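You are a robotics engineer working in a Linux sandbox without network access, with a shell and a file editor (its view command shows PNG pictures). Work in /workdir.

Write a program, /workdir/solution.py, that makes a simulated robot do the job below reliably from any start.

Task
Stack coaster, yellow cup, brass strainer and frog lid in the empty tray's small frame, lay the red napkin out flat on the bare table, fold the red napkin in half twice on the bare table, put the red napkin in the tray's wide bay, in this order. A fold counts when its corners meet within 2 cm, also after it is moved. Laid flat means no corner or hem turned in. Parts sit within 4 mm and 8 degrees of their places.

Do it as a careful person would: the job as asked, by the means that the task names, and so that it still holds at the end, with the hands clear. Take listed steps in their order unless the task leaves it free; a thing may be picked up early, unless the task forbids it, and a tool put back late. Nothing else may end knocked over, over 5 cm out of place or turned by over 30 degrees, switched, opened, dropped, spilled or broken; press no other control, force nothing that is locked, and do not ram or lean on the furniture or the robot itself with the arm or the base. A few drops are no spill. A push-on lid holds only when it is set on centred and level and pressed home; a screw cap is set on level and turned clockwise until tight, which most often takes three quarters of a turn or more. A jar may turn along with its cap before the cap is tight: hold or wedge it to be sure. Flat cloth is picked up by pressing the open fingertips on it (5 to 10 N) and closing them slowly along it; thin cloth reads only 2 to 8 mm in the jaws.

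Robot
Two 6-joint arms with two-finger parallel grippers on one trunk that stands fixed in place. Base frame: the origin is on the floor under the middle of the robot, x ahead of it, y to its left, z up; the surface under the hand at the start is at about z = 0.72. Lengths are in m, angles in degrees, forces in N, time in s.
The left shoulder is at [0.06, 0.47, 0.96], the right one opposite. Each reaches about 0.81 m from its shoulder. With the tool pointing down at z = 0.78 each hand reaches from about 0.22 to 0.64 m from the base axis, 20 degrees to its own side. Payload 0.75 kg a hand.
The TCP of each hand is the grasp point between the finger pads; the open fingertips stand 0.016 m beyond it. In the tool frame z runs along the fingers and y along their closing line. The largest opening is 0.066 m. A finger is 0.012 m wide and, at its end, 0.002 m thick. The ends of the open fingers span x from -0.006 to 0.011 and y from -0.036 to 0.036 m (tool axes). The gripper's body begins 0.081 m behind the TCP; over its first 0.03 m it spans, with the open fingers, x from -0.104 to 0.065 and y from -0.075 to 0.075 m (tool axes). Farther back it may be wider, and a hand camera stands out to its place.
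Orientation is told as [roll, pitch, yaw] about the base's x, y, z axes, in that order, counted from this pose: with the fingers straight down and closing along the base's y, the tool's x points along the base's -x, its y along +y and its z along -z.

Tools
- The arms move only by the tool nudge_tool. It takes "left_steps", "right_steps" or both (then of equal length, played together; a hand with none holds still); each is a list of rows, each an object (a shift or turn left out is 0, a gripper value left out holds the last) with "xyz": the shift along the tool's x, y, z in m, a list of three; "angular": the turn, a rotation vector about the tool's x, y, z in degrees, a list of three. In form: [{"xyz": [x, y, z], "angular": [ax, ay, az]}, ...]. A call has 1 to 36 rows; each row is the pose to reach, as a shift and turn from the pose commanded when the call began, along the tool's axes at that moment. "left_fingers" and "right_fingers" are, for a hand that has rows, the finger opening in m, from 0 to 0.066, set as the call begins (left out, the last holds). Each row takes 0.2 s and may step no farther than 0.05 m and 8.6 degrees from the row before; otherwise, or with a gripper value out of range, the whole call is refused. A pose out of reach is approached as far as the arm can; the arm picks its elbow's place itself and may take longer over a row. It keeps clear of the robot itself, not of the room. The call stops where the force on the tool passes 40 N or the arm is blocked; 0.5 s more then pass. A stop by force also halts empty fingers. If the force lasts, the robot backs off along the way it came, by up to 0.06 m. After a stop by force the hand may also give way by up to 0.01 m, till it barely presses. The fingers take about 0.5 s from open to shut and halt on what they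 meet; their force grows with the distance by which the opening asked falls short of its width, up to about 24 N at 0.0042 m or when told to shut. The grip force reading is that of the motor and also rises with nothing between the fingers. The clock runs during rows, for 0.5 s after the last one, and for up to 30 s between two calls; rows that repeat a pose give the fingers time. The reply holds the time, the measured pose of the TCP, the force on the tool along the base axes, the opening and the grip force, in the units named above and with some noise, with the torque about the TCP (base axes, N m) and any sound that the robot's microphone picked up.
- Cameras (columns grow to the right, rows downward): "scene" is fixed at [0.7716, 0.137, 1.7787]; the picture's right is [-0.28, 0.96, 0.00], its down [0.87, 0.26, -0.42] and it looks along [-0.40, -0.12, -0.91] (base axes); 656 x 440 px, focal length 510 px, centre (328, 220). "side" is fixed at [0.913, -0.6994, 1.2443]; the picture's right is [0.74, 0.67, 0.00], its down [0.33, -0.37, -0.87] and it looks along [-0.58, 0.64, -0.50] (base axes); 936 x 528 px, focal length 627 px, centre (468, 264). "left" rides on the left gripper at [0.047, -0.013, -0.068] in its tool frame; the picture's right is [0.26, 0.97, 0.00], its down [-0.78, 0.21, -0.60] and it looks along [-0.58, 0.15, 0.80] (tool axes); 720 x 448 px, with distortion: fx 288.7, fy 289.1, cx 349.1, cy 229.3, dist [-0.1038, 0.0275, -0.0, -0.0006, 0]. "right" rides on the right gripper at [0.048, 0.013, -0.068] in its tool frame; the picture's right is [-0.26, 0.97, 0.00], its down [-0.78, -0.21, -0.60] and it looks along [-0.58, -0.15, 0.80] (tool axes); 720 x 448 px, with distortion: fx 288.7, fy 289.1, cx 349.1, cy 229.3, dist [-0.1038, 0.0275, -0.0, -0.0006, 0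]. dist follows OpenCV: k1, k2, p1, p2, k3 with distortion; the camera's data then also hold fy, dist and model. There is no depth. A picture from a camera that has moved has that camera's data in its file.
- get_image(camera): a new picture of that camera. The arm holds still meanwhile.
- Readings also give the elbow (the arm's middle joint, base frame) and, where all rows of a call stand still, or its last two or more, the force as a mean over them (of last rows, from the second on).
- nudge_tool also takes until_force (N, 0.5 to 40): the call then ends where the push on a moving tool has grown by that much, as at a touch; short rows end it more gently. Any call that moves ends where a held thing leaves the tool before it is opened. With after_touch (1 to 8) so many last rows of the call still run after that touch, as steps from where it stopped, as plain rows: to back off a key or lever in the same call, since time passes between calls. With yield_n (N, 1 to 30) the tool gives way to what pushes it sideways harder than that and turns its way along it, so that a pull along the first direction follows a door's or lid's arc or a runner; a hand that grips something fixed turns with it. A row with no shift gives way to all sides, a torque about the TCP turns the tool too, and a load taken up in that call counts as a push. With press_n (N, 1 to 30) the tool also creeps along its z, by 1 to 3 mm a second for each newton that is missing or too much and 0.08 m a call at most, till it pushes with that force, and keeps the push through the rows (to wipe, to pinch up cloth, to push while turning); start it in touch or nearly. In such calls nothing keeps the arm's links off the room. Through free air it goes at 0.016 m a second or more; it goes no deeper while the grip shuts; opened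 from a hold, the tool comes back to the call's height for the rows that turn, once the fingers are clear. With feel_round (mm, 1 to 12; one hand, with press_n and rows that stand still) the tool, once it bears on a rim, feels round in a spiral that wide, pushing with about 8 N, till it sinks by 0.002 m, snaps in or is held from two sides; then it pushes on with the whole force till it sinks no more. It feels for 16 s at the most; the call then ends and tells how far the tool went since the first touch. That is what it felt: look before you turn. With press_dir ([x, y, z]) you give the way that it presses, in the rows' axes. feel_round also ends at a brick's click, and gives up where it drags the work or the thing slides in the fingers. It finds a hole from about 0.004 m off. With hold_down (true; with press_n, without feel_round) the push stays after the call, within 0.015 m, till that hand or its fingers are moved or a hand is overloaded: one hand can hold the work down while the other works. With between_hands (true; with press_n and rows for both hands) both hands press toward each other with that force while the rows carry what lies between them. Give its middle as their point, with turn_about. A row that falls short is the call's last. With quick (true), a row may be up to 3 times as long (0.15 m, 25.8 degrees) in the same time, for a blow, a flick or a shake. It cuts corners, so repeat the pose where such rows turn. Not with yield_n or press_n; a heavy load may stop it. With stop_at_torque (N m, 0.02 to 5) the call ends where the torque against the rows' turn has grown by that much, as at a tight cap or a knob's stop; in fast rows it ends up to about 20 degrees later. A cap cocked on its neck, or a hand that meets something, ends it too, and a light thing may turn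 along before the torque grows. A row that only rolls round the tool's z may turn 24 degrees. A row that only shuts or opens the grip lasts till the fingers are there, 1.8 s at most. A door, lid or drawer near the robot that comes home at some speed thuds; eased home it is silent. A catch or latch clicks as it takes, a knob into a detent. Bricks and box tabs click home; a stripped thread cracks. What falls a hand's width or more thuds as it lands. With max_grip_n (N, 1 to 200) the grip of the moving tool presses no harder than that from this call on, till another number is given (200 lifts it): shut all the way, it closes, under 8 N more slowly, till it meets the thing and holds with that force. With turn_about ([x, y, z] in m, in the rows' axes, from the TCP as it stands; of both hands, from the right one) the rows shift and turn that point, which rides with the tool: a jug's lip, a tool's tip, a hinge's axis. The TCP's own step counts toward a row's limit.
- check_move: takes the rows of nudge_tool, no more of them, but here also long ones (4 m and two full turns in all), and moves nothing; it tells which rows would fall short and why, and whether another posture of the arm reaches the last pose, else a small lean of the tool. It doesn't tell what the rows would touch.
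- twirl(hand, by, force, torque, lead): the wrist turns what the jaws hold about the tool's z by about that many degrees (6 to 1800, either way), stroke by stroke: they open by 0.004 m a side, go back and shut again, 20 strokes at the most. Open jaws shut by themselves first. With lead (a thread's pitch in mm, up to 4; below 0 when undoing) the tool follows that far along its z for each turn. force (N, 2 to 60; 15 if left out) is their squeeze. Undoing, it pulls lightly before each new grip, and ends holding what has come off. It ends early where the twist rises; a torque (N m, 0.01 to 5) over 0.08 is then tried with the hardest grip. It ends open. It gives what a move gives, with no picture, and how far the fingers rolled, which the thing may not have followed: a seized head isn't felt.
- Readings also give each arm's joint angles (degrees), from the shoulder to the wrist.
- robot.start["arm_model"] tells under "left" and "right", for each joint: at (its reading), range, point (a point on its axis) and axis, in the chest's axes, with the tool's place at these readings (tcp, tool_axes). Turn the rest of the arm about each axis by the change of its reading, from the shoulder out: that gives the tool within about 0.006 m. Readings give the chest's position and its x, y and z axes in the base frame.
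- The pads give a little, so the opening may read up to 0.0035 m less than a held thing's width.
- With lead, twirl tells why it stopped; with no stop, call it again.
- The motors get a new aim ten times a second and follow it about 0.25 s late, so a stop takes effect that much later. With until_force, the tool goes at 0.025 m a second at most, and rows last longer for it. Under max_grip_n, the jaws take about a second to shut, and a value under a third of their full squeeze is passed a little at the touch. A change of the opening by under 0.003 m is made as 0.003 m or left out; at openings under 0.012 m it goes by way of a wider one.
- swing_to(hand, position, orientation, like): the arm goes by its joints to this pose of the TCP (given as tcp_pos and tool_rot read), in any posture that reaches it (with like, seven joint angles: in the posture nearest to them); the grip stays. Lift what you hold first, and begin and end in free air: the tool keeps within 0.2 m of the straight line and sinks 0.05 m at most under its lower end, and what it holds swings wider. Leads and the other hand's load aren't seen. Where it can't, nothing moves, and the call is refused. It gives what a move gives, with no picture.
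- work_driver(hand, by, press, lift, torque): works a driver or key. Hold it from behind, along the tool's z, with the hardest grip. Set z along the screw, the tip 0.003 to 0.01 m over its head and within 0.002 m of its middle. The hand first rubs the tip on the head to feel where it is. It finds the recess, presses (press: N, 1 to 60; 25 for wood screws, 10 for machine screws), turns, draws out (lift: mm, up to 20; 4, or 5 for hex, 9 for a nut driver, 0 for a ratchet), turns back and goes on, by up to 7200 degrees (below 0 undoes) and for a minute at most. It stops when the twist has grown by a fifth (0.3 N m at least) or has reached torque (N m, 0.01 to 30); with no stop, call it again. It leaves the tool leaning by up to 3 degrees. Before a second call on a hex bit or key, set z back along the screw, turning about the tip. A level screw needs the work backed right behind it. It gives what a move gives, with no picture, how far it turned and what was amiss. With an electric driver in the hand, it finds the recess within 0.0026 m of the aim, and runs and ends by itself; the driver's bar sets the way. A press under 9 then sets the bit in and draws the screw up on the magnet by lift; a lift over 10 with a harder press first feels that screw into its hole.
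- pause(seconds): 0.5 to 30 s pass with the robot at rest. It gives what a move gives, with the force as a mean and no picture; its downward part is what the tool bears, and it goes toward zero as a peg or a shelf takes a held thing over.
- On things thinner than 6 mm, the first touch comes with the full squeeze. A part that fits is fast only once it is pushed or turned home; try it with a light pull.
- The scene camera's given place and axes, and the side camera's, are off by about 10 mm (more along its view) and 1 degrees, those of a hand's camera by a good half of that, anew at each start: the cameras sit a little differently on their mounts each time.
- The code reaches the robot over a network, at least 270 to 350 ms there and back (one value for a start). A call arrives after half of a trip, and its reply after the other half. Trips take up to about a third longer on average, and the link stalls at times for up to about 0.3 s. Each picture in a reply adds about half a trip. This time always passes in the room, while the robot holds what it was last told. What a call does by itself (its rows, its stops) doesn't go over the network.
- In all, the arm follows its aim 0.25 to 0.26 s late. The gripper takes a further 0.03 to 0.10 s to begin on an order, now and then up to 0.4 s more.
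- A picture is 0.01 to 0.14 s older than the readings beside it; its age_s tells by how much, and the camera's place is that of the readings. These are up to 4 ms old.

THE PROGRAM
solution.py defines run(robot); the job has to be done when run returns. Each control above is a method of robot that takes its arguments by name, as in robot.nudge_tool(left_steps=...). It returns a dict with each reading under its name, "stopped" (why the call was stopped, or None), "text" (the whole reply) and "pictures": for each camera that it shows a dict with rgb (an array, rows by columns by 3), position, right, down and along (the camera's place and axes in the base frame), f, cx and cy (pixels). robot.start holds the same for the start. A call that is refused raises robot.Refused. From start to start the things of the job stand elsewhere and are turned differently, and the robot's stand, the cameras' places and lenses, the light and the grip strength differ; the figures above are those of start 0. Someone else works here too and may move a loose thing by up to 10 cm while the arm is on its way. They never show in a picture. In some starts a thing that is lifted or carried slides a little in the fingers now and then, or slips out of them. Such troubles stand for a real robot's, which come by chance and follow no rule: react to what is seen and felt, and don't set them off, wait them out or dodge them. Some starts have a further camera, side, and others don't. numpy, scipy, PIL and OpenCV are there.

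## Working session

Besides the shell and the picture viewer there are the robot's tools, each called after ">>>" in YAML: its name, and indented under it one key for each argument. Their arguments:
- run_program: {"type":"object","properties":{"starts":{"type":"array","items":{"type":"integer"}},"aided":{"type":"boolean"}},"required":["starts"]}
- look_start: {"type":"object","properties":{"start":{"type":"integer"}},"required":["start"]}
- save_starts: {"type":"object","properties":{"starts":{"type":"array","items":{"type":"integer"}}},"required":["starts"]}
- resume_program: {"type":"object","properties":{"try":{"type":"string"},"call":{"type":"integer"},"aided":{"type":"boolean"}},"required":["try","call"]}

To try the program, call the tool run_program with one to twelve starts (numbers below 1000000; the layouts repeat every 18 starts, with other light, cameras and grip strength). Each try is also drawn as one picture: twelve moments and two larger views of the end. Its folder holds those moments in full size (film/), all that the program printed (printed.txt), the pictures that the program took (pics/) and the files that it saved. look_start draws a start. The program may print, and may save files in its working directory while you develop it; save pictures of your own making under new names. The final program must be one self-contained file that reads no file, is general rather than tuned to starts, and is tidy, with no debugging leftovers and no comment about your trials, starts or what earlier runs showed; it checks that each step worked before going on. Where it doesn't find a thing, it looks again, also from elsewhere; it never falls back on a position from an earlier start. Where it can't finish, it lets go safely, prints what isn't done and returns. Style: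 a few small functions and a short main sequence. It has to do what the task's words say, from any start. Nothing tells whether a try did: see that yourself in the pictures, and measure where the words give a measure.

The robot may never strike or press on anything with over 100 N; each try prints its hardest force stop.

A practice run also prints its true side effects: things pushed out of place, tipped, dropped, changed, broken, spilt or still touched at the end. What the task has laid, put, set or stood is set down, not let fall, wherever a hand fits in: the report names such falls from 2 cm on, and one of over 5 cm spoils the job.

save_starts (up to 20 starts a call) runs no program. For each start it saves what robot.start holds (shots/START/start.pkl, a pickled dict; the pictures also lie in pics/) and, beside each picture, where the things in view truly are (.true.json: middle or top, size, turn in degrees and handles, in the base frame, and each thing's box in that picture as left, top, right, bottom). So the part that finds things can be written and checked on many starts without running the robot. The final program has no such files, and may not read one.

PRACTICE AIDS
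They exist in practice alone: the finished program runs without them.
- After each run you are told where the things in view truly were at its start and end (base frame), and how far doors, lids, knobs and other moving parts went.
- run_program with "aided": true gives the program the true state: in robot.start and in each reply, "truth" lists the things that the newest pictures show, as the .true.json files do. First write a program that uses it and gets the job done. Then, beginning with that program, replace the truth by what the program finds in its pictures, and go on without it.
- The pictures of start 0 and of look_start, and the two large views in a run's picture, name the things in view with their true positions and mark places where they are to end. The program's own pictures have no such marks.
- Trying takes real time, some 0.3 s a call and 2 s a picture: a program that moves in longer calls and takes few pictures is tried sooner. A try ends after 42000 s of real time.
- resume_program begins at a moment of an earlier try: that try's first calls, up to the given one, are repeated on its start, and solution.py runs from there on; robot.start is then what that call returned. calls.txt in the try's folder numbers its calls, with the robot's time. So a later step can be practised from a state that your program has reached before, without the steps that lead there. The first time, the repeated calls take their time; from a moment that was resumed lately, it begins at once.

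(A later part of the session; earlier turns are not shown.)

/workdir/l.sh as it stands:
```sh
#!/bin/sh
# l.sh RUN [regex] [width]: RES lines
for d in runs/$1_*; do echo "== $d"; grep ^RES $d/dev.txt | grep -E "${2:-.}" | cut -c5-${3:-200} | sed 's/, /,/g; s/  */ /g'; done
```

```bash
cd /workdir; cat src/b2_robot.py
```

```text
# ---------------------------------------------------------------- the robot

# How readily a hand yields, as Room.ease takes it.
FREE = (0.01, 15, 15, 15)    # empty, in the air
HELD = (0, 15, 20, 15)       # with cloth in its fingers
LEVEL = (0, 0, 15, 4)        # both fingertips at one height


class Arm:
    """Kinematics of one arm, with its lag and the errors that its readings do not show."""

    JOINTS = [0, 1, 3, 4, 5, 6]
    # Spread of the errors: joint zeros (radians), base shift, camera shift and turn.
    SPREAD = np.array([.012, .008, .008, .04, .04, .05] + [.006] * 3 + [.004] * 3 + [.008] * 3)
    # How far friction lets each joint trail its command.
    PLAY = np.radians([.15, .65, .42, .1, .12, .1])

    def __init__(self, side, start):
        model, chest = start["arm_model"][side], np.array(start["chest position"])
        self.side = side
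        self.zero = np.radians(model["at"])[self.JOINTS]
        self.limits = np.radians(model["range"])[self.JOINTS]
        self.points = np.array(model["point"])[self.JOINTS] + chest
        self.axes = unit(np.array(model["axis"])[self.JOINTS])
        tool = Rotation.from_matrix(np.array(model["tool_axes"]).T).as_matrix()
        self.tool = frame(tool, model["tcp"] + chest) @ frame(position=UP * TIP)
        self.shoulder = self.points[1]
        self.error, self.wood = np.zeros(len(self.SPREAD)), None
        self.floor = 0.0             # how high the fingertips seem to be when they touch the table
        self.note(start)
        self.play = np.zeros(6)
        self.take_stock()

    def note(self, reply):
        angles = Rotation.from_euler("xyz", reply[self.side + "_tool_rot"], degrees=True)
        tcp = frame(angles.as_matrix() @ np.diag([-1.0, 1, -1]), reply[self.side + "_tcp_pos"])
        self.read = tcp @ frame(position=UP * TIP)
        self.joints = self.solve(self.read, np.radians(reply[self.side + "_joint angles"])[self.JOINTS])[0]
        self.width = reply[self.side + "_grip_width"]

    def take_stock(self):
        """Counts what the hand has missed so far as done, so that the next move makes up for it."""
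        self.sent = self.chain(self.joints + self.play)[0]

    def chain(self, joints):
        """The hand's pose, and a point and the axis of each joint."""
        pose, points, axes = np.eye(4), [], []
        for point, axis, angle in zip(self.points, self.axes, joints - self.zero):
            points.append(apply(pose, point))
            axes.append(pose[:3, :3] @ axis)
            spin = turn(axis * angle)
            pose = pose @ frame(spin, point - spin @ point)
        return pose @ self.tool, np.array(points), np.array(axes)

    def solve(self, pose, joints):
        """Joint angles near the given ones for a pose, and how far they miss it."""
        for _ in range(25):
            now, points, axes = self.chain(joints)
            miss = np.concatenate(gap(now, pose))
            if norm(miss) < 2e-5:
                break
            slope = np.hstack([np.cross(axes, now[:3, 3] - points), axes]).T
            step = slope.T @ np.linalg.solve(slope @ slope.T + 1e-4 * np.eye(6), miss)
            joints = np.clip(joints + step / max(1, 2 * norm(step)), *self.limits.T)
        return joints, norm(miss)

    def posture(self, poses):
        """For a stack of hand poses: elbows, wrists, and the wrist's swing, bend and roll in degrees."""
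        fingers = poses[:, :3, 2]
        wrist = poses[:, :3, 3] - 0.216 * fingers
        span = norm(wrist - self.shoulder)[:, None]
        out = (wrist - self.shoulder) / span
        hinge = unit(np.cross(UP, out))
        along = (span ** 2 + 0.306 ** 2 - 0.3 ** 2) / (2 * span)
        elbow = self.shoulder + out * along + np.cross(out, hinge) * np.sqrt(np.maximum(0.306 ** 2 - along ** 2, 0))
        fore = unit(wrist - elbow)
        axis = unit(np.cross(fore, fingers))
        swing, roll, flat = (np.arctan2(dot(np.cross(a, b), about), dot(a, b)) for a, b, about in (
            (hinge, axis, fore), (axis, poses[:, :3, 1], fingers), (hinge, poses[:, :3, 1], fingers)))
        bend = np.arccos(np.clip(dot(fore, fingers), -1, 1))
        return elbow, wrist, np.degrees([swing, bend, flat + wrap(roll - flat, 2 * np.pi)]).T

    def halfway(self, a, b):
        """A pose between two, on the way round that the wrist can roll."""
        outward = np.array([heading(pose[:3, 3] - self.shoulder) for pose in (a, b)])
        first, last = outward + wrap([heading(pose[:3, 1]) - 90 for pose in (a, b)] - outward)
        half = np.r_[0, 0, 0, UP * np.radians(last - first) / 2]
        return between(nudged(a, half), nudged(b, -half), 0.5)

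    def true_pose(self, joints, error):
        return shifted(self.chain(joints + error[:6])[0], error[6:9])

    @property
    def pose(self):
        return self.true_pose(self.joints, self.error)

    @property
    def tip(self):
        return self.pose[:3, 3]

    def pressing(self, force):
        """The options that make a call press straight down."""
        return {"press_n": force, "press_dir": (-self.pose[2, :3]).tolist()}

    def outline(self):
        """Centres and radii of balls that cover the whole arm."""
        elbow, wrist, _ = self.posture(self.pose[None])
        links = np.vstack([np.linspace(wrist[0], elbow[0], 12), np.linspace(elbow[0], self.shoulder, 10)])
        hand = Room.BALLS[:, :3] + np.outer(Room.BALLS[:, 4], [0, self.width / 2, 0])
        tips = [(0, side * self.width / 2, -back) for side in (-1, 1) for back in (.005, .017, .042)]
        return (np.vstack([apply(self.pose, np.vstack([hand, tips])), links]),
                np.r_[Room.BALLS[:, 3], [.005, .007, .012] * 2, [.03] * 12, [.045] * 10])

    def lead(self, poses):
        """Commands that take the hand truly through the poses, each with the joints' share of play."""
        joints, anchor, play, last, out = self.joints, self.joints, self.play, self.sent, []
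        for pose in poses:
            joints = self.solve(shifted(pose, -self.error[6:9]), joints + self.error[:6])[0] - self.error[:6]
            moved = np.abs(joints - anchor) > 0.001
            play = np.where(moved, self.PLAY * np.sign(joints - anchor), play)
            anchor = np.where(moved, joints, anchor)
            command = self.chain(anchor + play)[0]
            shift, spin = gap(last, command)
            last = between(last, command, 1 / max(1, norm(shift) / 0.046, norm(spin) / 0.11))
            out.append((last, play))
        return out

    def row(self, command):
        """The step from the last command to this one, as nudge_tool takes it."""
        step = frame(position=UP * TIP) @ np.linalg.inv(self.sent) @ command @ frame(position=-UP * TIP)
        return {"xyz": step[:3, 3].tolist(),
                "angular": Rotation.from_matrix(step[:3, :3]).as_rotvec(degrees=True).tolist()}


class Rig:
    """Both arms and the cameras."""

    def __init__(self, robot):
        self.robot = robot
        self.left, self.right = Arm("left", robot.start), Arm("right", robot.start)
        self.arms = (self.left, self.right)
        self.room, self.stand = Room(), Stand()
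        self.slipped = False         # whether the last call ended with a part slipping out of the fingers

    def look(self, arm=None):
        """A new picture from a hand's camera, or else from the scene camera."""
        mount = arm or self.stand
        picture = self.robot.get_image(camera=mount.side)["pictures"][mount.side]
        return View(picture, mount, [other for other in self.arms if other is not arm])

    def strain(self, stations):
        """By how much both hands would pass their limits at these stations, all in all."""
        poses = {arm: np.array([station[arm] for station in stations]) for arm in self.arms}
        return norm(self.room.strain(poses, {arm: arm.width for arm in self.arms}, self.arms).max(0))

    def ease(self, stations, give, grip=None):
        """The stations, changed so as to keep clear and in reach, and the worst strain that is left."""
        eased, change, worst = [], None, 0.0
        widths = {arm: arm.width if grip is None or arm not in stations[0] else grip for arm in self.arms}
        for goals in stations:
            poses, change, strain = self.room.ease(now(self.arms) | goals, widths, {arm: give for arm in goals}, change)
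            eased.append(poses)
            worst = max(worst, strain)
        return eased, worst

    def steer(self, *stations, give=HELD, **options):
        """A move on which the hands turn aside as far as they must, and pass by a station that stops them."""
        way = fill([now(stations[0]), *stations], 0.04, 12)
        way, strain = self.ease(way, give, options.get("grip"))
        if strain > Room.MARGIN:
            raise Trouble("no clear way for the arms")
        for attempt in range(3):
            if (through := self.move(*way, **options)) or self.slipped:
                return through
            reached = np.argmin([sum(norm(arm.tip - goal[:3, 3]) for arm, goal in goals.items()) for goals in way])
            way = way[reached + 2:] or way[-1:]
        return False

    def travel(self, goals, over=0.13, give=FREE, speed=0.17, **options):
        """Takes the hands up to a height over the table, across and down to their goals."""
        def raised(pose):
            return shifted(pose, UP * max(0, TABLE + over - pose[2, 3]))

        first, last = ({arm: raised(poses[arm]) for arm in goals} for poses in (now(goals), goals))
        halfway = {arm: arm.halfway(first[arm], last[arm]) for arm in goals}
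        return self.steer(first, halfway, last, goals, give=give, speed=speed, **options)

    def move(self, *stations, speed=0.14, grip=None, free=True, **options):
        """Takes the hands through stations, each a pose for every moving arm. True unless stopped.

        What a free move misses, the next one makes up for; not so where a touch may hold it back.
        """
        arms = list(stations[0])
        dense = fill([now(arms), *stations], 0.2 * speed, 5.0)
        plans = {arm: arm.lead([station[arm] for station in dense]) for arm in arms}
        for first in range(0, len(dense), 27):
            part = {arm: plan[first:first + 27] for arm, plan in plans.items()}
            if not self.send({arm: [arm.row(pose) for pose, _ in plan] for arm, plan in part.items()}, grip, options):
                return False
            for arm, plan in part.items():
                arm.sent, arm.play = plan[-1]
        for arm in arms:
            if free:
                arm.take_stock()
        return True

    def send(self, rows, grip, options):
        call = dict(options)
        for arm in rows:
            call[arm.side + "_steps"] = rows[arm]
            if grip is not None:
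                call[arm.side + "_fingers"] = float(grip)
        try:
            reply = self.robot.nudge_tool(**call)
        except self.robot.Refused as refusal:
            raise Trouble(f"a move was refused ({refusal})")
        self.slipped = "left the tool" in (reply["stopped"] or "") and any(arm.width > .04 for arm in rows)
        short = bool(reply["stopped"]) or "out of reach" in reply["text"]
        for arm in self.arms:
            arm.note(reply)
            if reply["stopped"] or (arm in rows and (short or "press_n" in options)):
                arm.take_stock()
        return not short

    def lower(self, goals, hover=0.005, within=0.0012, point=(0, 0, 0)):
        """Stops over the goals to correct what a point of the hand misses, then goes down. False if held up."""
        def off(arm):
            return norm(apply(arm.pose - goals[arm], point)[:2]) > within

        if not self.move(lifted(goals, hover), speed=0.045):
            return False
        for _ in range(4):
            if arms := list(filter(off, goals)):
                self.move({arm: shifted(goals[arm], UP * (arm.tip[2] - goals[arm][2, 3] - .0005)) for arm in arms})
        return self.move(goals, speed=0.02, free=False) and all(arm.tip[2] < goals[arm][2, 3] + .004 for arm in goals)

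    def stay(self, arms, rows=1, grip=None, **options):
        self.send({arm: [{"xyz": [0, 0, 0]}] * rows for arm in arms}, grip, options)
        for arm in arms:
            arm.take_stock()

    def press(self, arm, force, rows, grip=None, **options):
        self.stay([arm], rows, grip, **arm.pressing(force), **options)


def now(arms):
    return {arm: arm.pose for arm in arms}


def lifted(poses, height):
    return {arm: shifted(pose, UP * height) for arm, pose in poses.items()}


def fill(stations, shift, spin):
    """The stations after the first, with more between them so that no step exceeds shift or spin."""
    dense = []
    for last, goals in zip(stations, stations[1:]):
        gaps = [gap(last[arm], goals[arm]) for arm in goals]
        count = max(1, int(np.ceil(max(max(norm(s) / shift, np.degrees(norm(r)) / spin) for s, r in gaps))))
        dense += [{arm: between(last[arm], goals[arm], (k + 1) / count) for arm in goals} for k in range(count)]
    return dense
```

```bash
cd /workdir; cat dev/log3.py; for r in 222_start252 222_start260 222_start263 223_start267 223_start268; do echo == $r; grep -n 'RES' runs/$r/dev.txt | awk '/RES F2/{f=1} f' | cut -c1-230; done
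```

```text
def h_draw(r,rig,heap,site): c=tc(); log('RES heap',mm(c-site),tn())
wrapfn('draw_out',h_draw)
def rectof(o):
    (_,wh,a)=cv2.minAreaRect(o.rim[:,:2].astype(np.float32)); c=o.corners(); return mm(sorted(wh)),round(wrap(a,90)),round(o.area/wh[0]/wh[1],2),mm(norm(c-np.roll(c,1,0)))
_lo=look_over
def look_over(rig): HAS['view']=_lo(rig); return HAS['view']
def h_over(r,rig,h=None):
    HAS['ol']=r; log('RES  overview',round(r.area,4),*rectof(r),tn())
wrapfn('overview',h_over)
def h_close(r,rig,a,tip,inward):
    c=tc(False); log('RES  close',a.side[0],r and (nearest(c,r[0]),mm(r[0]-c[nearest(c,r[0])]),round(inward),round(r[1]),round(r[2])))
wrapfn('close_up',h_close)
def h_sweep(r,rig,a,g):
    c=tc(); log('RES  sweep',r,a.side[0],a.width,show(g),mm(a.tip-g[:3,3]),[mm((p-a.tip)@a.pose[:3,:3]) for p in c if norm(p-a.tip)<.05])
wrapfn('sweep',h_sweep)
def h_str(r,rig,k): c=tc(); log('RES  straight',r and (mm(r[0]-k[0])[:2],round(k[1]),round(r[1]),round(r[2])),mm([norm(c[1]-c[2])]),rig.right.width)
wrapfn('straighten',h_str)
def h_spread(r,rig,site,half): c=tc(); log('RES  spread',*sides(c),mm(c[:,2]-TABLE),tn(),half,[a.width for a in rig.arms])
wrapfn('spread',h_spread)
def sv(t,**X):
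    save(HAS['rig'],t,o1=HAS.get('o1'),**X)
    if P.get('stop')==t: raise Trouble('stop')
def h_lay(r,rig):
    r=HAS['ol'].corners(); c=tc(False); o=[nearest(c,p) for p in r]; HAS['o1']=[o[k] for k in (0,3,1,2)]; c=c[o]
    log('RES laid',o,mm(norm(c-np.roll(c,1,0))),mm(norm(c-np.roll(c,2,0))[:2]),mm(c[:,2]-TABLE),tn()); shot()
TOPS=[]
def top(view,mid,h=.003,r=.16):
    x,y=np.meshgrid(np.arange(r,-r,-r/150),np.arange(r,-r,-r/150),indexing='ij'); pts=np.dstack([x+mid[0],y+mid[1],0*x+TABLE+h])
    im=sample(view.rgb,view.project(pts)).copy(); TOPS.append(im); cv2.imwrite(f'top{len(TOPS):02d}.png',im[...,::-1])
def shot(): top(HAS['view'],HAS['ol'].middle)
def mtilt(a): return round(float(np.degrees(np.arcsin(a.pose[2,1]))),1)
def DBG(n,*a):
    rig=HAS['rig']
    if n=='before':
        goals,w=a; ax=unit(goals[rig.left][:3,1]*[1,1,0]); HAS['ax']=ax=ax*np.sign(ax[0]+ax[1]); c=HAS['c0']=tc(); L,R_=rig.arms; HAS['tl']={x:[mtilt(x)] for x in rig.arms}
        HAS['own']=own=(L,L,R_,R_) if abs(ax[0])>.7 else [max(rig.arms,key=lambda x:goals[x][0,3])]*4; log('RES  before',mm([(c[i]-goals[x][:3,3])@ax for i,x in zip(HAS['o1'],own)]))
    if n=='stage':
        for x in rig.arms: HAS['tl'][x].append(mtilt(x))
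        log('RES   st',[mm((x.tip-g[:3,3])@g[:3,:2]) for x,g in a[0].items()])
    if n=='land': log('RES   land',a[0].side[0],mm((a[0].tip-a[1][:3,3])@a[1][:3,:3]),mtilt(a[0]))
    if n=='eased': log('RES  eased',[mm((x.tip-p[:3,3])@level([0,0,0],heading(p[:3,1])-90)[:3,:3]) for x,p in a[0].items()],[x.width for x in a[0]]); [SPY[0].get_image(camera=x.side) for x in a[0]]
    if n=='trial': log('RES  trial',[x.width for x in rig.arms])
    if n=='grips': log('RES  grips',a[0],mm([a[1],norm(a[2][0]-a[2][1])]))
    if n=='down': HAS['end']=a[0]; c=tc()[HAS['o1']]; log('RES  down',a[0][:2].round(3),mm((c[1::2]-c[::2])[:,:2]),mm([norm(rig.left.tip-rig.right.tip)]),[show(x.pose) for x in rig.arms],[x.width for x in rig.arms])
def h_f1(r,rig):
    c=tc(); o=HAS['o1']; log('RES F1',r,'T-B left',mm(c[o[1]]-c[o[0]]),'right',mm(c[o[3]]-c[o[2]])); shot()
def h_pl(r,rig,goals,*_):
    [SPY[0].get_image(camera=x.side) for x in rig.arms]; c=tc(); ax=HAS['ax']; o=HAS['o1']; log('RES  tilts',*HAS['tl'].values())
    log('RES pinch',[round(a.width*1000,1) for a in rig.arms],'hand',mm([(a.tip-g[:3,3])@ax for a,g in goals.items()]),'moved',mm((c-HAS['c0'])[o]@ax),'now',mm([(c[i]-x.tip)@ax for i,x in zip(o,HAS['own'])]))
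wrapfn('pinch_line',h_pl)
_DBG=DBG
def EU(end,p): return mm(np.asarray(p)@end.axes.T)
def O4(c): o=HAS['o1']; return c[[o[0],o[1],o[3],o[2]]]   # bottom to top in the packet
def held_idx(end): return slice(2,4) if end.side>0 else slice(0,4)
def pics(rig,*arms):
    if P.get('pics',1):
        for a in arms: SPY[0].get_image(camera=a.side)
def DBG(n,*a):
    rig=HAS['rig']; _DBG(n,*a)
    if n=='end': end=a[0]; c=HAS['c0']=O4(tc()); log('RES end',end.side,mm(end.corner[:2]),round(end.yaw),EU(end,c-end.corner))
    if n=='pressed': log('RES  pressed',a[0].side[0],mm((a[0].tip-a[1][:3,3])@a[1][:3,:3]),mtilt(a[0]))
    if n=='release': c=tc(); rig.look(a[0]); log('RES  release',show(a[0].pose),mm([a[0].tip[2]-TABLE]),inhand(a[0],c[nearest(c,a[0].tip)]),*sides(c))
    if n=='hang':
        c=tc()[HAS['o1']]; h=np.array([rig.left.tip]*2+[rig.right.tip]*2); rig.look(rig.left); rig.look(rig.right)
        log('RES  hang T-B',mm((c[1::2]-c[::2])[:,:2]),'y',mm((c-h)[:,1]),'x',mm((c-h)[:,0]),'z',mm(c[:,2]-TABLE),mm([norm(h[0]-h[2])]))
    if n=='closing': HAS.setdefault('cl',[]).append((mm(a[0].tip-TRAY.place),mtilt(a[0]))); pics(rig,a[0])
    if n=='pulled': c=tc(False); log('RES  pulled',round(a[1]),a[0] and (nearest(c,a[0][0]),mm(a[0][0]-c[nearest(c,a[0][0])]),round(a[0][1]),round(a[0][2])),mm([norm(c[1]-c[2]),c[1][0]-rig.room.edge]),mm((c-lay_site(rig.room))[:,:2]))
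    if n=='crease': log('RES  crease',EU(a[0],a[1]-a[0].corner)[:2])
    if n=='pinched': end,A=a; c=O4(tc()); log('RES  pinched',A.width,show(A.pose),EU(end,A.tip-end.corner),'moved',EU(end,(c-HAS['c0'])[held_idx(end)]),[(EU(end,np.array(t)/1000+TRAY.place-end.corner)[1],m) for t,m in HAS.pop('cl')])
    if n=='sight': end,s=a; c=O4(tc(False)); log('RES  sight',s is not None and (EU(end,s-end.corner)[:2],[EU(end,p-s) for p in c if norm(p-s)<.05]))
    if n=='slide': end,B=a; c=O4(tc()); log('RES  slide',show(B.pose),jj(B),EU(end,lowtip(B)-end.corner),EU(end,c[held_idx(end)]-end.corner)); pics(rig,B)
    if n=='far':
        far=a[0]; c=O4(tc()); o=far.corner; log('RES  far',mm(o[:2]),'c',EU(far,c-o),'tips',[EU(far,x.tip-o) for x in rig.arms],[show(x.pose) for x in rig.arms],[x.width for x in rig.arms])
    if n=='off': c=O4(tc()); o=at_height(c[:2].mean(0),0); log('RES  off',mm(o[:2]),mm(c-o),'tip',mm(a[0].tip-o))
    if n=='carry':
        c=O4(tc()); L=rig.left; log('RES  carry',a[0],L.width,show(L.pose),mm(L.tip-TRAY.place),[inhand(L,p) for p in c])
        if P.get('pics',1): SPY[0].get_image(camera='scene')
    if n=='taken':
        end,r=a; B=rig.arms[::end.side][1]; c=O4(tc()); pics(rig,B); log('RES  taken',r,[x.width for x in rig.arms],[inhand(B,p) for p in c[2 if end.side>0 else 0:]],r and mm([*end.bite[:2],end.span,end.ear]))
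    if n=='hem': c=tc(False); log('RES  hem',a[0] and [(nearest(c,t[0]),int(1000*norm(t[0]-c[nearest(c,t[0])]))) for t in a[0].values()],mm((c-lay_site(rig.room))[:,:2]))
def h_room(r,rig): log('RES room',fin(tc()),mm(tc(False).mean(0)-TRAY.place))
wrapfn('make_room',h_room)
def h_drag(r,rig,p,by): log('RES  tow',mm(p[:2]),mm(by[:2]),mm(tc()[:,:2]))
wrapfn('tow',h_drag)
def fin(c): c=O4(c); return f"3D {wide(c)} xy {wide(c*[1,1,0])} {mm(c-at_height(c.mean(0),0))}"
def h_f2(r,rig): log('RES F2',r,fin(tc())); shot()
def h_stow(r,rig):
    top(HAS['view'],apply(TRAY.pose,[0,.02,0]),.01); c=tc(); t=SPY[0].T['red napkin']; g=(TRAY.place-tfoot(TRAY))*[1,1,0]; bay=apply(TRAY.pose,[0,.044,0])
    b=(np.array(t['corners'])+g-bay)[:,:2]; log('RES STOW',fin(c),'box',mm(b.min(0)),mm(b.max(0)),tn())
def staged(name,hook,tag):
    wrapfn(name,hook); f=globals()[name]
    def g(rig,*a):
        r=f(rig,*a)
        sv(tag,args=a)
        return r
    globals()[name]=g
staged('lay_out',h_lay,'laid'); staged('fold_once',h_f1,'t1'); staged('fold_again',h_f2,'t2')
== 222_start252
792:RES F2 True 3D 16 xy 16 [[-7, -7, 1], [3, -2, 1], [1, 7, 1], [5, 2, 1]]
794:RES state t2 345
796:RES  overview 0.0195 [144, 148] 5 0.91 [126, 134, 135, 138] (0.28, 0.738)
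798:RES  overview 0.0195 [144, 148] 5 0.91 [126, 134, 135, 138] (0.28, 0.738)
812:RES  tow [424, -41] [0, -42] [[476, 21], [466, 16], [478, 25], [474, 31]]
814:RES room 3D 17 xy 16 [[-7, -7, 0], [3, -2, 1], [1, 8, 1], [5, 2, 2]] [86, -295, 1]
819:RES  overview 0.0199 [144, 151] 7 0.92 [126, 138, 138, 139] (0.28, 0.739)
821:RES end -1 [469, 27] -84 [[11, 4, 0], [7, -6, 1], [-4, -5, 1], [3, -8, 2]]
829:RES  crease [-5, 133]
842:RES  pinched 0.0063 hd-264 t21>79 [30, 125, 3] moved [[-3, 9, 1], [-4, 10, 1], [-3, 10, 0], [-4, 11, 0]] [(125, -6.4), (126, -6.4), (126, -6.2), (126, -6.3)]
847:RES  sight ([-12, 1], [[21, 11, 1], [15, 2, 2], [5, 4, 1], [11, 2, 2]])
853:RES  slide hd47 t52>-90 [96, 36, -5] [-10, 105, 17] [[20, 10, 1], [16, 1, 1], [6, 5, 1], [11, 3, 2]]
859:RES  slide hd47 t51>-90 [93, 34, 2] [32, 106, 5] [[20, 10, 1], [16, 1, 1], [6, 5, 1], [11, 3, 2]]
864:RES  slide hd47 t51>-90 [95, 34, 0] [32, 105, 26] [[16, 18, 1], [11, 9, 2], [0, 14, 1], [5, 13, 2]]
870:RES  slide hd5 t50>-91 [76, 39, -14] [38, 26, 20] [[28, 1, 5], [39, -9, 25], [28, -6, 29], [30, -5, 30]]
873:RES  taken True [0.0023, 0.0023] [[-26, 27, -1], [-36, 0, -5], [-32, 1, -19], [-30, -1, -18]] [45, 27, 98, 41]
885:RES  carry up 0.0023 hd6 t30>5 [-8, -329, 190] [[36, 89, 197], [-36, 0, -5], [-30, -2, -19], [-30, -4, -16]]
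893:RES  carry lay 0.0023 hd-0 t31>-9 [-4, -29, 157] [[26, 110, 147], [-36, -1, -6], [-30, -1, -20], [-29, -4, -18]]
898:RES  carry lay 0.0023 hd-1 t31>-64 [22, 29, 103] [[-28, 79, 73], [-34, -5, -6], [-28, -4, -20], [-27, -5, -18]]
903:RES  carry lay 0.0023 hd-0 t42>-73 [44, 74, 26] [[-34, 4, 26], [-33, -5, -4], [-28, -4, -19], [-28, -5, -18]]
909:RES  off [467, 393] [[3, -10, 7], [-3, 10, 8], [-8, 22, 7], [-11, 19, 8]] tip [-46, 31, 62]
914:RES  overview 0.019 [146, 148] -3 0.88 [113, 142, 134, 136] (0.28, 0.753)
917:RES STOW 3D 33 xy 33 [[8, -20, 7], [2, -1, 8], [-3, 12, 7], [-6, 9, 8]] box [-58, -93] [78, 54] (0.28, 0.753)
== 222_start260
799:RES F2 True 3D 18 xy 18 [[-2, -10, 1], [4, -1, 2], [-3, 8, 1], [3, 3, 7]]
801:RES state t2 350
803:RES  overview 0.0181 [138, 141] -1 0.93 [123, 124, 132, 132] (0.27, 0.74)
805:RES  overview 0.0181 [138, 141] -1 0.93 [123, 124, 132, 132] (0.27, 0.74)
819:RES  tow [403, -40] [0, -37] [[474, 12], [467, 4], [472, 16], [466, 22]]
821:RES room 3D 18 xy 18 [[-3, -10, 1], [4, -1, 2], [-4, 8, 1], [2, 3, 7]] [79, -302, 3]
826:RES  overview 0.0182 [137, 141] 0 0.94 [123, 127, 130, 134] (0.27, 0.741)
828:RES end -1 [471, 14] -92 [[9, 4, 1], [1, -3, 2], [-9, 5, 1], [-3, -1, 7]]
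836:RES  crease [1, 134]
854:RES  eased [[-1, 0, 1]] [0.0084]
858:RES  pinched 0.0022 hd87 t21>71 [38, 124, 3] moved [[-1, 5, 0], [-1, 5, -1], [-1, 3, 0], [-3, 10, 1]] [(125, -6.0), (126, -6.1), (125, -6.0), (123, -6.1)]
863:RES  sight ([-15, 4], [[21, 7, 1], [13, 1, 1], [3, 7, 1], [6, 7, 7]])
869:RES  slide hd22 t54>-98 [90, 44, -22] [-10, 100, 16] [[22, 11, 1], [12, 4, 1], [3, 12, 1], [7, 11, 8]]
875:RES  slide hd21 t55>-98 [90, 42, -18] [33, 99, 4] [[22, 11, 1], [12, 4, 1], [3, 11, 1], [6, 11, 7]]
880:RES  slide hd22 t54>-98 [90, 42, -19] [33, 99, 26] [[13, 17, 1], [4, 12, 1], [-7, 18, 1], [-1, 15, 11]]
886:RES  slide hd-2 t54>-99 [76, 47, -20] [37, 28, 19] [[33, -2, 3], [33, -9, 19], [25, -6, 27], [32, -5, 33]]
889:RES  taken True [0.0022, 0.0022] [[-29, 25, 4], [-37, 6, -6], [-34, 0, -18], [-31, -9, -14]] [43, 28, 93, 41]
903:RES  overview 0.0189 [138, 146] -10 0.94 [129, 138, 132, 139] (0.28, 0.742)
905:RES end -1 [468, 14] -100 [[18, -3, 1], [7, -6, 1], [-2, -3, 1], [4, -1, 8]]
913:RES  crease [-3, 133]
927:RES  eased [[0, -1, 3]] [0.0077]
931:RES  pinched 0.0015 hd79 t22>64 [33, 125, 6] moved [[-1, 4, 0], [0, 3, 0], [-2, 5, 0], [-8, 12, 0]] [(125, -6.1), (127, -6.1), (126, -6.2), (126, -6.1)]
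936:RES  sight ([-20, -4], [[38, 5, 1], [27, 1, 3], [4, 16, 1], [1, 27, 7]])
942:RES  slide hd8 t57>-134 [60, 78, 2] [-7, 107, 24] [[38, 5, 1], [27, 1, 4], [3, 18, 1], [1, 29, 7]]
948:RES  slide hd10 t58>-134 [62, 77, 7] [34, 110, 6] [[38, 5, 1], [27, 1, 3], [3, 18, 1], [0, 28, 7]]
953:RES  slide hd11 t58>-134 [62, 76, 4] [34, 112, 27] [[38, 5, 1], [28, 1, 4], [-17, 41, 2], [-19, 40, 19]]
959:RES  slide hd-10 t45>-108 [58, 53, -7] [35, 30, 12] [[39, 4, 1], [29, -1, 4], [16, 15, 1], [28, 8, 26]]
962:RES  taken True [0.0019, 0.0015] [[-27, 15, 9], [-30, 20, 0], [-15, 27, -3], [-22, 2, -14]] [42, 30, 99, 41]
974:RES  carry up 0.0015 hd-10 t31>-11 [-13, -306, 191] [[22, 2, 208], [17, 12, 207], [-29, 2, 23], [-23, 3, -13]]
982:RES  carry lay 0.0015 hd0 t30>-7 [-3, -31, 158] [[-1, -67, 182], [20, -46, 164], [-26, 11, 26], [-22, 4, -11]]
987:RES  carry lay 0.0015 hd0 t31>-63 [21, 29, 102] [[-24, -88, 160], [-8, -63, 148], [-23, 12, 27], [-21, -4, -12]]
992:RES  carry lay 0.0015 hd0 t42>-72 [44, 75, 27] [[67, -177, 140], [73, -165, 146], [-26, 10, 24], [-22, -1, -11]]
998:RES  off [397, 161] [[3, -3, 27], [-3, 3, 13], [68, 226, 9], [53, 248, 11]] tip [27, 261, 63]
1003:RES  overview 0.0208 [120, 243] -4 0.72 [71, 197, 73, 243] (0.32, 0.835)
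1006:RES STOW 3D 256 xy 256 [[-28, -121, 27], [-33, -116, 13], [38, 107, 9], [23, 130, 11]] box [-53, -200] [59, 50] (0.32, 0.835)
1007:RES Trouble the napkin has come unfolded
== 222_start263
731:RES F2 True 3D 11 xy 11 [[-4, -6, 1], [0, 5, 1], [-3, 2, 2], [6, -2, 6]]
733:RES state t2 316
735:RES  overview 0.0186 [145, 145] 0 0.89 [142, 111, 136, 130] (0.27, 0.742)
737:RES  overview 0.0186 [143, 145] 0 0.9 [142, 111, 136, 132] (0.27, 0.742)
739:RES room 3D 11 xy 11 [[-4, -6, 1], [0, 5, 1], [-3, 2, 2], [6, -2, 6]] [93, -312, 3]
741:RES  overview 0.0186 [143, 145] 0 0.9 [142, 111, 136, 132] (0.27, 0.742)
743:RES end -1 [487, 95] -90 [[-2, 7, 1], [-13, 3, 1], [-10, 6, 2], [-6, -3, 6]]
751:RES  crease [-8, 143]
771:RES  eased [[0, 0, 2]] [0.0085]
775:RES  pinched 0.0022 hd90 t23>74 [22, 129, 7] moved [[-2, 2, 0], [-3, 3, 0], [-4, 3, 0], [-6, 9, 2]] [(132, -5.8), (133, -5.9), (130, -6.3), (130, -6.4)]
780:RES  sight ([-17, 10], [[14, 2, 1], [2, -3, 1], [3, 2, 2], [4, -1, 7]])
786:RES  slide hd44 t56>-95 [90, 50, -26] [-9, 100, 15] [[12, 3, 1], [0, -2, 1], [0, 4, 2], [2, 0, 8]]
792:RES  slide hd44 t56>-95 [92, 48, -24] [32, 103, 7] [[11, 3, 1], [-1, -1, 1], [0, 5, 2], [1, 0, 8]]
797:RES  slide hd45 t55>-94 [94, 47, -25] [34, 102, 29] [[5, 11, 1], [-7, 7, 1], [-7, 14, 1], [-5, 11, 7]]
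803:RES  slide hd0 t54>-96 [78, 51, -41] [36, 28, 15] [[25, -10, 19], [13, -12, 21], [14, -9, 25], [20, -10, 33]]
806:RES  taken True [0.0022, 0.0022] [[-36, 7, -16], [-39, 10, -28], [-35, 7, -28], [-36, -2, -27]] [42, 28, 91, 41]
820:RES  overview 0.0184 [140, 145] -7 0.91 [127, 134, 136, 135] (0.27, 0.743)
822:RES end -1 [480, 102] -99 [[5, -2, 1], [-7, -4, 1], [-6, -1, 2], [-3, 1, 9]]
830:RES  crease [-16, 136]
852:RES  eased [[0, -1, 4]] [0.0092]
856:RES  pinched 0.0019 hd82 t28>69 [11, 126, 11] moved [[-1, -1, 0], [0, -1, 0], [-1, -2, 0], [-20, 17, -4]] [(125, -6.1), (125, -6.0), (125, -6.0), (126, -6.2)]
861:RES  sight ([-23, -3], [[28, 0, 1], [16, -2, 1], [17, 0, 2], [0, 22, 5]])
867:RES  slide hd14 t64>-130 [61, 85, -24] [-6, 105, 24] [[28, 0, 1], [16, -2, 1], [15, -1, 1], [-5, 26, 5]]
873:RES  slide hd16 t65>-129 [64, 82, -21] [32, 106, 6] [[28, 0, 1], [16, -2, 1], [14, -1, 1], [-7, 28, 4]]
878:RES  slide hd16 t65>-130 [63, 82, -23] [36, 109, 26] [[28, 0, 1], [15, -2, 1], [9, 4, 1], [-10, 26, 8]]
884:RES  slide hd-9 t53>-105 [68, 59, -39] [35, 28, 15] [[28, 0, 1], [16, -2, 1], [21, -13, 12], [8, 14, 41]]
887:RES  taken True [0.0019, 0.0019] [[-28, 26, 0], [-29, 32, -9], [-38, 16, -15], [-10, -1, -39]] [41, 28, 101, 41]
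899:RES  carry up 0.0019 hd-9 t31>-9 [-2, -314, 190] [[17, 12, 210], [15, 24, 211], [-40, 8, -10], [-10, -4, -36]]
907:RES  carry lay 0.0019 hd-1 t30>-8 [-4, -29, 155] [[32, 78, 144], [29, 108, 142], [-30, 21, -14], [-8, -3, -38]]
912:RES  carry lay 0.0019 hd-0 t31>-64 [21, 29, 102] [[-1, 53, 79], [-6, 78, 65], [-10, 26, -16], [-7, -4, -38]]
917:RES  carry lay 0.0019 hd-0 t42>-73 [45, 73, 26] [[12, -16, 34], [12, 9, 16], [-1, 23, -16], [-8, -5, -38]]
923:RES  off [428, 467] [[2, -15, 8], [-2, 15, 6], [0, 46, 7], [12, 60, 21]] tip [-2, 53, 63]
928:RES  overview 0.0157 [128, 170] -2 0.72 [82, 116, 112, 156] (0.24, 0.784)
931:RES STOW 3D 76 xy 75 [[-1, -41, 8], [-5, -12, 6], [-3, 19, 7], [9, 33, 21]] box [-37, -115] [75, 69] (0.24, 0.784)
932:RES Trouble the napkin has come unfolded
== 223_start267
775:RES F2 True 3D 31 xy 31 [[-4, 10, 5], [0, 9, 9], [-10, -5, 4], [16, -14, 4]]
777:RES state t2 335
779:RES  overview 0.0198 [146, 157] -9 0.86 [130, 111, 151, 139] (0.27, 0.749)
781:RES  overview 0.0198 [146, 157] -9 0.86 [129, 115, 149, 139] (0.27, 0.749)
783:RES room 3D 31 xy 31 [[-4, 10, 5], [0, 9, 9], [-10, -5, 4], [16, -14, 4]] [12, -331, 6]
785:RES  overview 0.0198 [146, 157] -9 0.86 [130, 111, 151, 139] (0.27, 0.749)
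787:RES end -1 [441, 44] -97 [[-6, -2, 5], [-6, -6, 9], [10, 2, 4], [16, -25, 4]]
795:RES  crease [-16, 112]
808:RES  pinched 0.0023 hd84 t21>68 [20, 103, 7] moved [[1, -4, 0], [1, -3, 0], [1, -4, 1], [-13, 16, 3]] [(103, -6.4), (104, -6.3), (104, -6.2), (103, -6.2)]
813:RES  sight ([-7, -11], [[2, 5, 5], [3, 2, 9], [18, 9, 5], [14, 1, 7]])
819:RES  slide hd40 t58>-99 [91, 49, -15] [-7, 94, 19] [[1, 5, 5], [3, 2, 8], [17, 9, 5], [12, 4, 6]]
825:RES  slide hd40 t58>-98 [94, 46, -13] [31, 94, 5] [[2, 5, 5], [3, 2, 9], [17, 9, 5], [12, 4, 7]]
830:RES  slide hd40 t58>-99 [95, 46, -14] [34, 95, 28] [[2, 5, 5], [3, 2, 9], [15, 11, 5], [8, 11, 8]]
836:RES  slide hd-7 t58>-85 [105, 38, -51] [34, 26, 18] [[2, 5, 5], [3, 2, 10], [29, 0, 25], [28, -3, 31]]
839:RES  taken True [0.002, 0.0023] [[-23, 38, -17], [-27, 34, -18], [-26, 1, -6], [-31, -2, -8]] [39, 26, 88, 41]
853:RES  overview 0.0188 [138, 156] -6 0.88 [122, 123, 149, 134] (0.27, 0.745)
855:RES end -1 [445, 44] -100 [[-5, -2, 5], [-5, -5, 9], [9, -4, 4], [9, -16, 7]]
863:RES  crease [-5, 129]
876:RES  pinched 0.0078 hd81 t22>65 [25, 126, 5] moved [[-4, 15, -1], [-4, 15, -1], [-3, 16, 0], [-7, 17, -1]] [(123, -6.1), (127, -6.2), (128, -6.1), (125, -6.3)]
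881:RES  sight ([-8, -3], [[2, 11, 4], [2, 8, 7], [16, 12, 5], [11, 1, 7]])
887:RES  slide hd37 t58>-102 [90, 51, -17] [-8, 105, 16] [[2, 11, 4], [2, 8, 7], [7, 22, 6], [0, 9, 9]]
893:RES  slide hd37 t58>-102 [92, 48, -15] [31, 105, 5] [[2, 11, 4], [2, 8, 7], [6, 24, 7], [0, 13, 10]]
898:RES  slide hd37 t57>-102 [93, 48, -16] [34, 106, 27] [[2, 11, 4], [2, 8, 6], [6, 25, 7], [-2, 15, 11]]
904:RES  slide hd-10 t58>-88 [100, 40, -49] [36, 26, 20] [[2, 11, 5], [3, 8, 9], [28, 4, 22], [16, -3, 37]]
907:RES  taken True [0.002, 0.0078] [[-17, 41, -18], [-21, 37, -19], [-23, 5, -4], [-33, 1, -20]] [42, 26, 102, 41]
919:RES  carry up 0.002 hd-10 t30>-9 [-85, -340, 185] [[19, 34, 197], [15, 33, 196], [-27, 3, -4], [-35, -3, -20]]
927:RES  carry lay 0.002 hd-0 t30>-8 [-5, -30, 157] [[-1, 26, 165], [13, 71, 158], [-27, 2, -5], [-35, -3, -21]]
932:RES  carry lay 0.002 hd0 t32>-63 [21, 31, 101] [[-31, 2, 112], [-20, 43, 90], [-24, 1, -4], [-34, -2, -21]]
937:RES  carry lay 0.002 hd-0 t41>-72 [44, 74, 26] [[-20, -60, 76], [-11, -23, 47], [-24, -2, -2], [-34, -7, -20]]
943:RES  off [508, 377] [[7, -22, 11], [-7, 22, 7], [-11, 83, 7], [1, 93, 9]] tip [-39, 97, 62]
948:RES  overview 0.0219 [161, 182] -3 0.75 [96, 182, 140, 158] (0.31, 0.756)
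951:RES STOW 3D 115 xy 115 [[9, -66, 11], [-4, -22, 7], [-8, 39, 7], [4, 49, 9]] box [-71, -108] [73, 68] (0.31, 0.756)
952:RES Trouble the napkin has come unfolded
== 223_start268
707:RES F2 True 3D 14 xy 13 [[-6, -5, 0], [-2, 2, 1], [2, 3, 2], [7, 0, 2]]
709:RES state t2 302
711:RES  overview 0.0192 [143, 149] -1 0.9 [143, 114, 138, 136] (0.28, 0.742)
713:RES  overview 0.0192 [143, 149] -1 0.9 [143, 114, 138, 136] (0.28, 0.742)
727:RES  tow [393, -58] [0, -63] [[458, -24], [454, -31], [468, -28], [464, -25]]
729:RES room 3D 14 xy 14 [[-7, -4, 1], [-3, 3, 1], [3, 2, 1], [7, -1, 1]] [119, -295, 1]
734:RES  overview 0.0199 [148, 149] -2 0.91 [126, 140, 136, 136] (0.28, 0.739)
736:RES end -1 [466, -32] -95 [[0, 12, 1], [-7, 8, 1], [-7, 2, 1], [-4, -2, 1]]
744:RES  crease [-9, 141]
764:RES  eased [[-2, 1, 1]] [0.0083]
768:RES  pinched 0.0026 hd85 t16>63 [28, 136, 4] moved [[0, 5, 0], [0, 4, 0], [-3, 9, 1], [-9, 22, 0]] [(134, -6.3), (137, -6.2), (136, -6.5), (134, -6.6)]
773:RES  sight ([-15, 12], [[16, 4, 1], [9, -1, 1], [5, 1, 1], [2, 8, 1]])
779:RES  slide hd18 t59>-116 [72, 59, -7] [-9, 102, 18] [[16, 11, 1], [8, 6, 1], [5, 8, 1], [1, 15, 1]]
785:RES  slide hd19 t59>-114 [72, 56, -2] [33, 100, 7] [[16, 10, 1], [8, 5, 1], [4, 6, 1], [2, 11, 2]]
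790:RES  slide hd20 t59>-114 [73, 56, -4] [34, 99, 27] [[11, 12, 1], [3, 7, 1], [-3, 12, 2], [-4, 11, 3]]
796:RES  slide hd-6 t53>-102 [68, 47, -13] [37, 29, 18] [[27, -1, 9], [23, -7, 21], [18, -4, 25], [16, -1, 28]]
799:RES  taken True [0.0023, 0.0026] [[-27, 29, -5], [-35, 5, -16], [-31, 6, -23], [-29, 1, -26]] [43, 29, 95, 41]
811:RES  carry up 0.0023 hd-5 t30>-5 [18, -315, 187] [[48, 100, 187], [-36, 5, -14], [-32, 5, -21], [-30, -1, -23]]
819:RES  carry lay 0.0023 hd-0 t30>-8 [-4, -29, 158] [[34, 116, 143], [-35, 6, -15], [-31, 5, -22], [-29, -1, -25]]
824:RES  carry lay 0.0023 hd-1 t31>-65 [19, 28, 101] [[-34, 86, 70], [-33, 3, -15], [-28, 4, -22], [-26, 1, -25]]
829:RES  carry lay 0.0023 hd-0 t42>-72 [47, 74, 26] [[-36, 10, 23], [-33, 1, -13], [-29, 1, -23], [-27, -3, -25]]
835:RES  off [423, 354] [[6, -14, 7], [-6, 14, 7], [-8, 18, 7], [-11, 16, 8]] tip [-45, 20, 64]
840:RES  overview 0.0195 [143, 148] 0 0.92 [125, 134, 134, 145] (0.27, 0.747)
843:RES STOW 3D 34 xy 34 [[11, -22, 7], [-1, 6, 7], [-3, 10, 7], [-6, 8, 8]] box [-56, -91] [79, 60] (0.27, 0.747)
```

```bash
cd /workdir; echo
```

```text
(no output)
```

```bash
cd /workdir; for n in 222 223; do ./l.sh $n 'laid|hang|down|F1 ' 150; done | cut -c1-150 | head -110
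```

```text
== runs/222_start252
laid [1,2,3,0] [267,266,273,275] [376,388] [11,1,6,3] (0.95,0.733)
state laid 254
 hang T-B [[17,7],[29,6]] y [18,25,-7,-1] x [-10,7,-6,23] z [30,27,29,34] [241]
 down [0.33 0.026] [[10,6],[4,6]] [239] ['hd-91 t36>-9','hd-268 t36>21'] [0.0017,0.0017]
F1 True T-B left [9,6,5] right [4,6,2]
== runs/222_start253
laid [1,2,3,0] [269,265,276,274] [378,388] [10,6,2,4] (0.95,0.733)
state laid 230
 hang T-B [[16,9],[15,7]] y [10,19,-9,-2] x [-15,1,-12,3] z [37,36,25,27] [255]
 down [0.33 0.029] [[6,10],[7,8]] [254] ['hd-90 t38>24','hd-269 t20>61'] [0.0016,0.0016]
F1 True T-B left [5,11,2] right [7,9,6]
== runs/222_start254
== runs/222_start255
laid [1,2,3,0] [273,261,272,270] [371,390] [8,8,4,5] (0.95,0.732)
state laid 215
 hang T-B [[44,13],[25,9]] y [2,15,-12,-3] x [-23,21,-15,10] z [35,33,34,33] [255]
 down [0.334 0.078] [[8,8],[7,14]] [252] ['hd-90 t37>16','hd-270 t39>25'] [0.0017,0.002]
F1 True T-B left [9,9,6] right [6,14,7]
== runs/222_start256
laid [1,2,3,0] [266,266,260,275] [371,384] [3,2,5,4] (0.93,0.733)
state laid 178
 hang T-B [[4,9],[8,11]] y [16,25,-26,-15] x [2,6,-14,-6] z [31,27,44,39] [234]
 down [0.33 0.031] [[10,12],[11,15]] [237] ['hd-91 t36>-9','hd-268 t37>22'] [0.0016,0.0018]
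F1 True T-B left [10,11,2] right [11,14,3]
== runs/222_start257
== runs/222_start258
laid [1,2,3,0] [270,269,271,270] [374,390] [8,1,9,5] (0.94,0.734)
state laid 207
 hang T-B [[14,7],[17,13]] y [17,24,-19,-6] x [-3,11,-5,12] z [25,26,35,38] [238]
 down [ 0.33 -0.008] [[7,6],[4,12]] [238] ['hd-92 t40>-17','hd-268 t25>25'] [0.0017,0.0019]
F1 True T-B left [6,6,7] right [4,13,4]
== runs/222_start259
== runs/222_start260
laid [1,2,3,0] [273,266,272,272] [375,391] [8,6,5,3] (0.95,0.73)
state laid 223
 hang T-B [[14,7],[31,10]] y [6,13,-19,-9] x [-6,8,-9,22] z [31,28,30,36] [249]
 down [0.33 0.027] [[6,10],[6,9]] [252] ['hd-90 t36>8','hd-268 t35>21'] [0.0015,0.0015]
F1 True T-B left [6,9,5] right [7,10,7]
== runs/222_start261
laid [1,2,3,0] [269,266,263,263] [362,387] [3,6,26,6] (0.95,0.746)
state laid 306
 hang T-B [[15,11],[38,12]] y [15,26,-8,4] x [4,19,-13,25] z [33,36,32,43] [244]
 down [ 0.305 -0.077] [[5,6],[-3,19]] [246] ['hd-91 t29>-1','hd-269 t14>67'] [0.0017,0.002]
F1 True T-B left [5,5,10] right [-4,20,22]
== runs/222_start262
laid [1,2,3,0] [270,270,259,275] [375,385] [4,3,1,7] (0.94,0.733)
state laid 222
 hang T-B [[18,-4],[6,-6]] y [33,29,4,-2] x [-2,16,0,6] z [65,36,32,30] [243]
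 down [ 0.317 -0.072] [[36,-5],[7,-8]] [241] ['hd-90 t35>-9','hd-269 t15>63'] [0.0022,0.0021]
F1 True T-B left [35,-5,5] right [7,-8,2]
== runs/222_start263
laid [1,2,3,0] [269,259,271,235] [369,363] [12,8,3,1] (0.9,0.739)
state laid 220
 hang T-B [[-3,9],[32,5]] y [-2,7,-15,-10] x [-2,-5,-12,20] z [26,24,28,28] [250]
 down [0.33 0.12] [[8,13],[7,9]] [249] ['hd-91 t38>23','hd90 t41>31'] [0.0015,0.0019]
F1 True T-B left [4,12,-1] right [8,11,7]
== runs/223_start264
laid [1,2,3,0] [271,262,276,270] [375,387] [13,3,2,1] (0.94,0.733)
state laid 272
 hang T-B [[-1,2],[31,6]] y [9,11,-13,-7] x [-8,-9,-13,18] z [30,27,34,34] [247]
 down [0.37 0.12] [[7,6],[8,12]] [250] ['hd-91 t36>7','hd-268 t34>76'] [0.0017,0.0017]
F1 True T-B left [7,6,0] right [9,12,2]
== runs/223_start265
laid [1,2,3,0] [272,261,271,268] [372,386] [3,11,1,11] (0.92,0.731)
state laid 225
 hang T-B [[33,6],[18,6]] y [24,30,-5,1] x [-10,23,-6,12] z [38,39,27,31] [238]
 down [0.317 0.12 ] [[3,8],[3,12]] [236] ['hd-91 t11>-46','hd90 t39>25'] [0.002,0.0017]
F1 True T-B left [4,9,10] right [4,12,4]
== runs/223_start266
laid [1,2,3,0] [274,266,271,270] [373,392] [8,9,7,5] (0.94,0.731)
state laid 187
 hang T-B [[24,8],[27,8]] y [16,24,-17,-9] x [-8,16,-11,16] z [25,26,35,39] [239]
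 down [0.33 0.094] [[3,13],[4,11]] [238] ['hd-91 t15>-63','hd90 t38>25'] [0.002,0.002]
F1 True T-B left [4,13,4] right [4,11,11]
== runs/223_start267
laid [1,2,3,0] [264,259,267,272] [367,384] [1,9,1,5] (0.91,0.733)
state laid 247
 hang T-B [[10,10],[6,12]] y [8,18,-22,-10] x [2,12,-5,1] z [36,38,33,47] [239]
 down [0.33 0.077] [[1,8],[-6,13]] [241] ['hd-90 t36>-1','hd-270 t39>25'] [0.002,0.0017]
F1 True T-B left [1,6,5] right [-9,9,1]
== runs/223_start268
laid [1,2,3,0] [270,268,273,271] [375,390] [10,1,2,5] (0.95,0.732)
state laid 206
 hang T-B [[17,7],[17,9]] y [24,31,-19,-10] x [-8,9,6,23] z [28,28,32,39] [233]
 down [ 0.317 -0.025] [[4,7],[1,8]] [233] ['hd-93 t35>-10','hd-268 t17>39'] [0.0017,0.0017]
F1 True T-B left [4,6,9] right [3,9,-1]
== runs/223_start269
laid [1,2,3,0] [269,262,272,271] [371,389] [12,8,5,5] (0.94,0.732)
state laid 198
 hang T-B [[12,14],[19,9]] y [24,38,-12,-3] x [-2,10,-14,5] z [37,45,31,33] [236]
 down [0.33 0.027] [[-5,14],[3,14]] [238] ['hd-91 t17>-55','hd-268 t36>22'] [0.0018,0.002]
F1 True T-B left [-5,13,3] right [4,14,10]
== runs/223_start270
laid [1,2,3,0] [267,269,271,272] [375,388] [2,6,4,5] (0.96,0.731)
state laid 203
 hang T-B [[7,6],[28,6]] y [17,23,-14,-8] x [-1,6,-19,9] z [30,25,30,30] [240]
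 down [0.33 0.028] [[10,5],[5,10]] [238] ['hd-91 t36>-9','hd-268 t36>21'] [0.0018,0.0016]
F1 True T-B left [10,5,4] right [5,10,4]
== runs/223_start271
laid [0,1,2,3] [274,267,263,270] [386,374] [5,1,1,3] (0.95,0.733)
state laid 376
 hang T-B [[16,-20],[-3,-15]] y [32,12,-2,-17] x [-8,8,10,7] z [26,31,20,41] [239]
 down [ 0.33 -0.002] [[-3,-21],[-1,-12]] [235] ['hd-90 t37>-18','hd-267 t29>21'] [0.0017,0.0019]
F1 True T-B left [-3,-20,3] right [-11,-11,-17]
== runs/223_start272
laid [1,2,3,0] [273,263,264,263] [365,386] [13,7,9,3] (0.93,0.733)
state laid 266
 hang T-B [[25,19],[22,14]] y [12,31,-13,1] x [-12,13,-8,14] z [33,29,34,36] [233]
 down [0.374 0.05 ] [[4,18],[7,19]] [234] ['hd-90 t18>-51','hd-269 t35>24'] [0.0016,0.0016]
```

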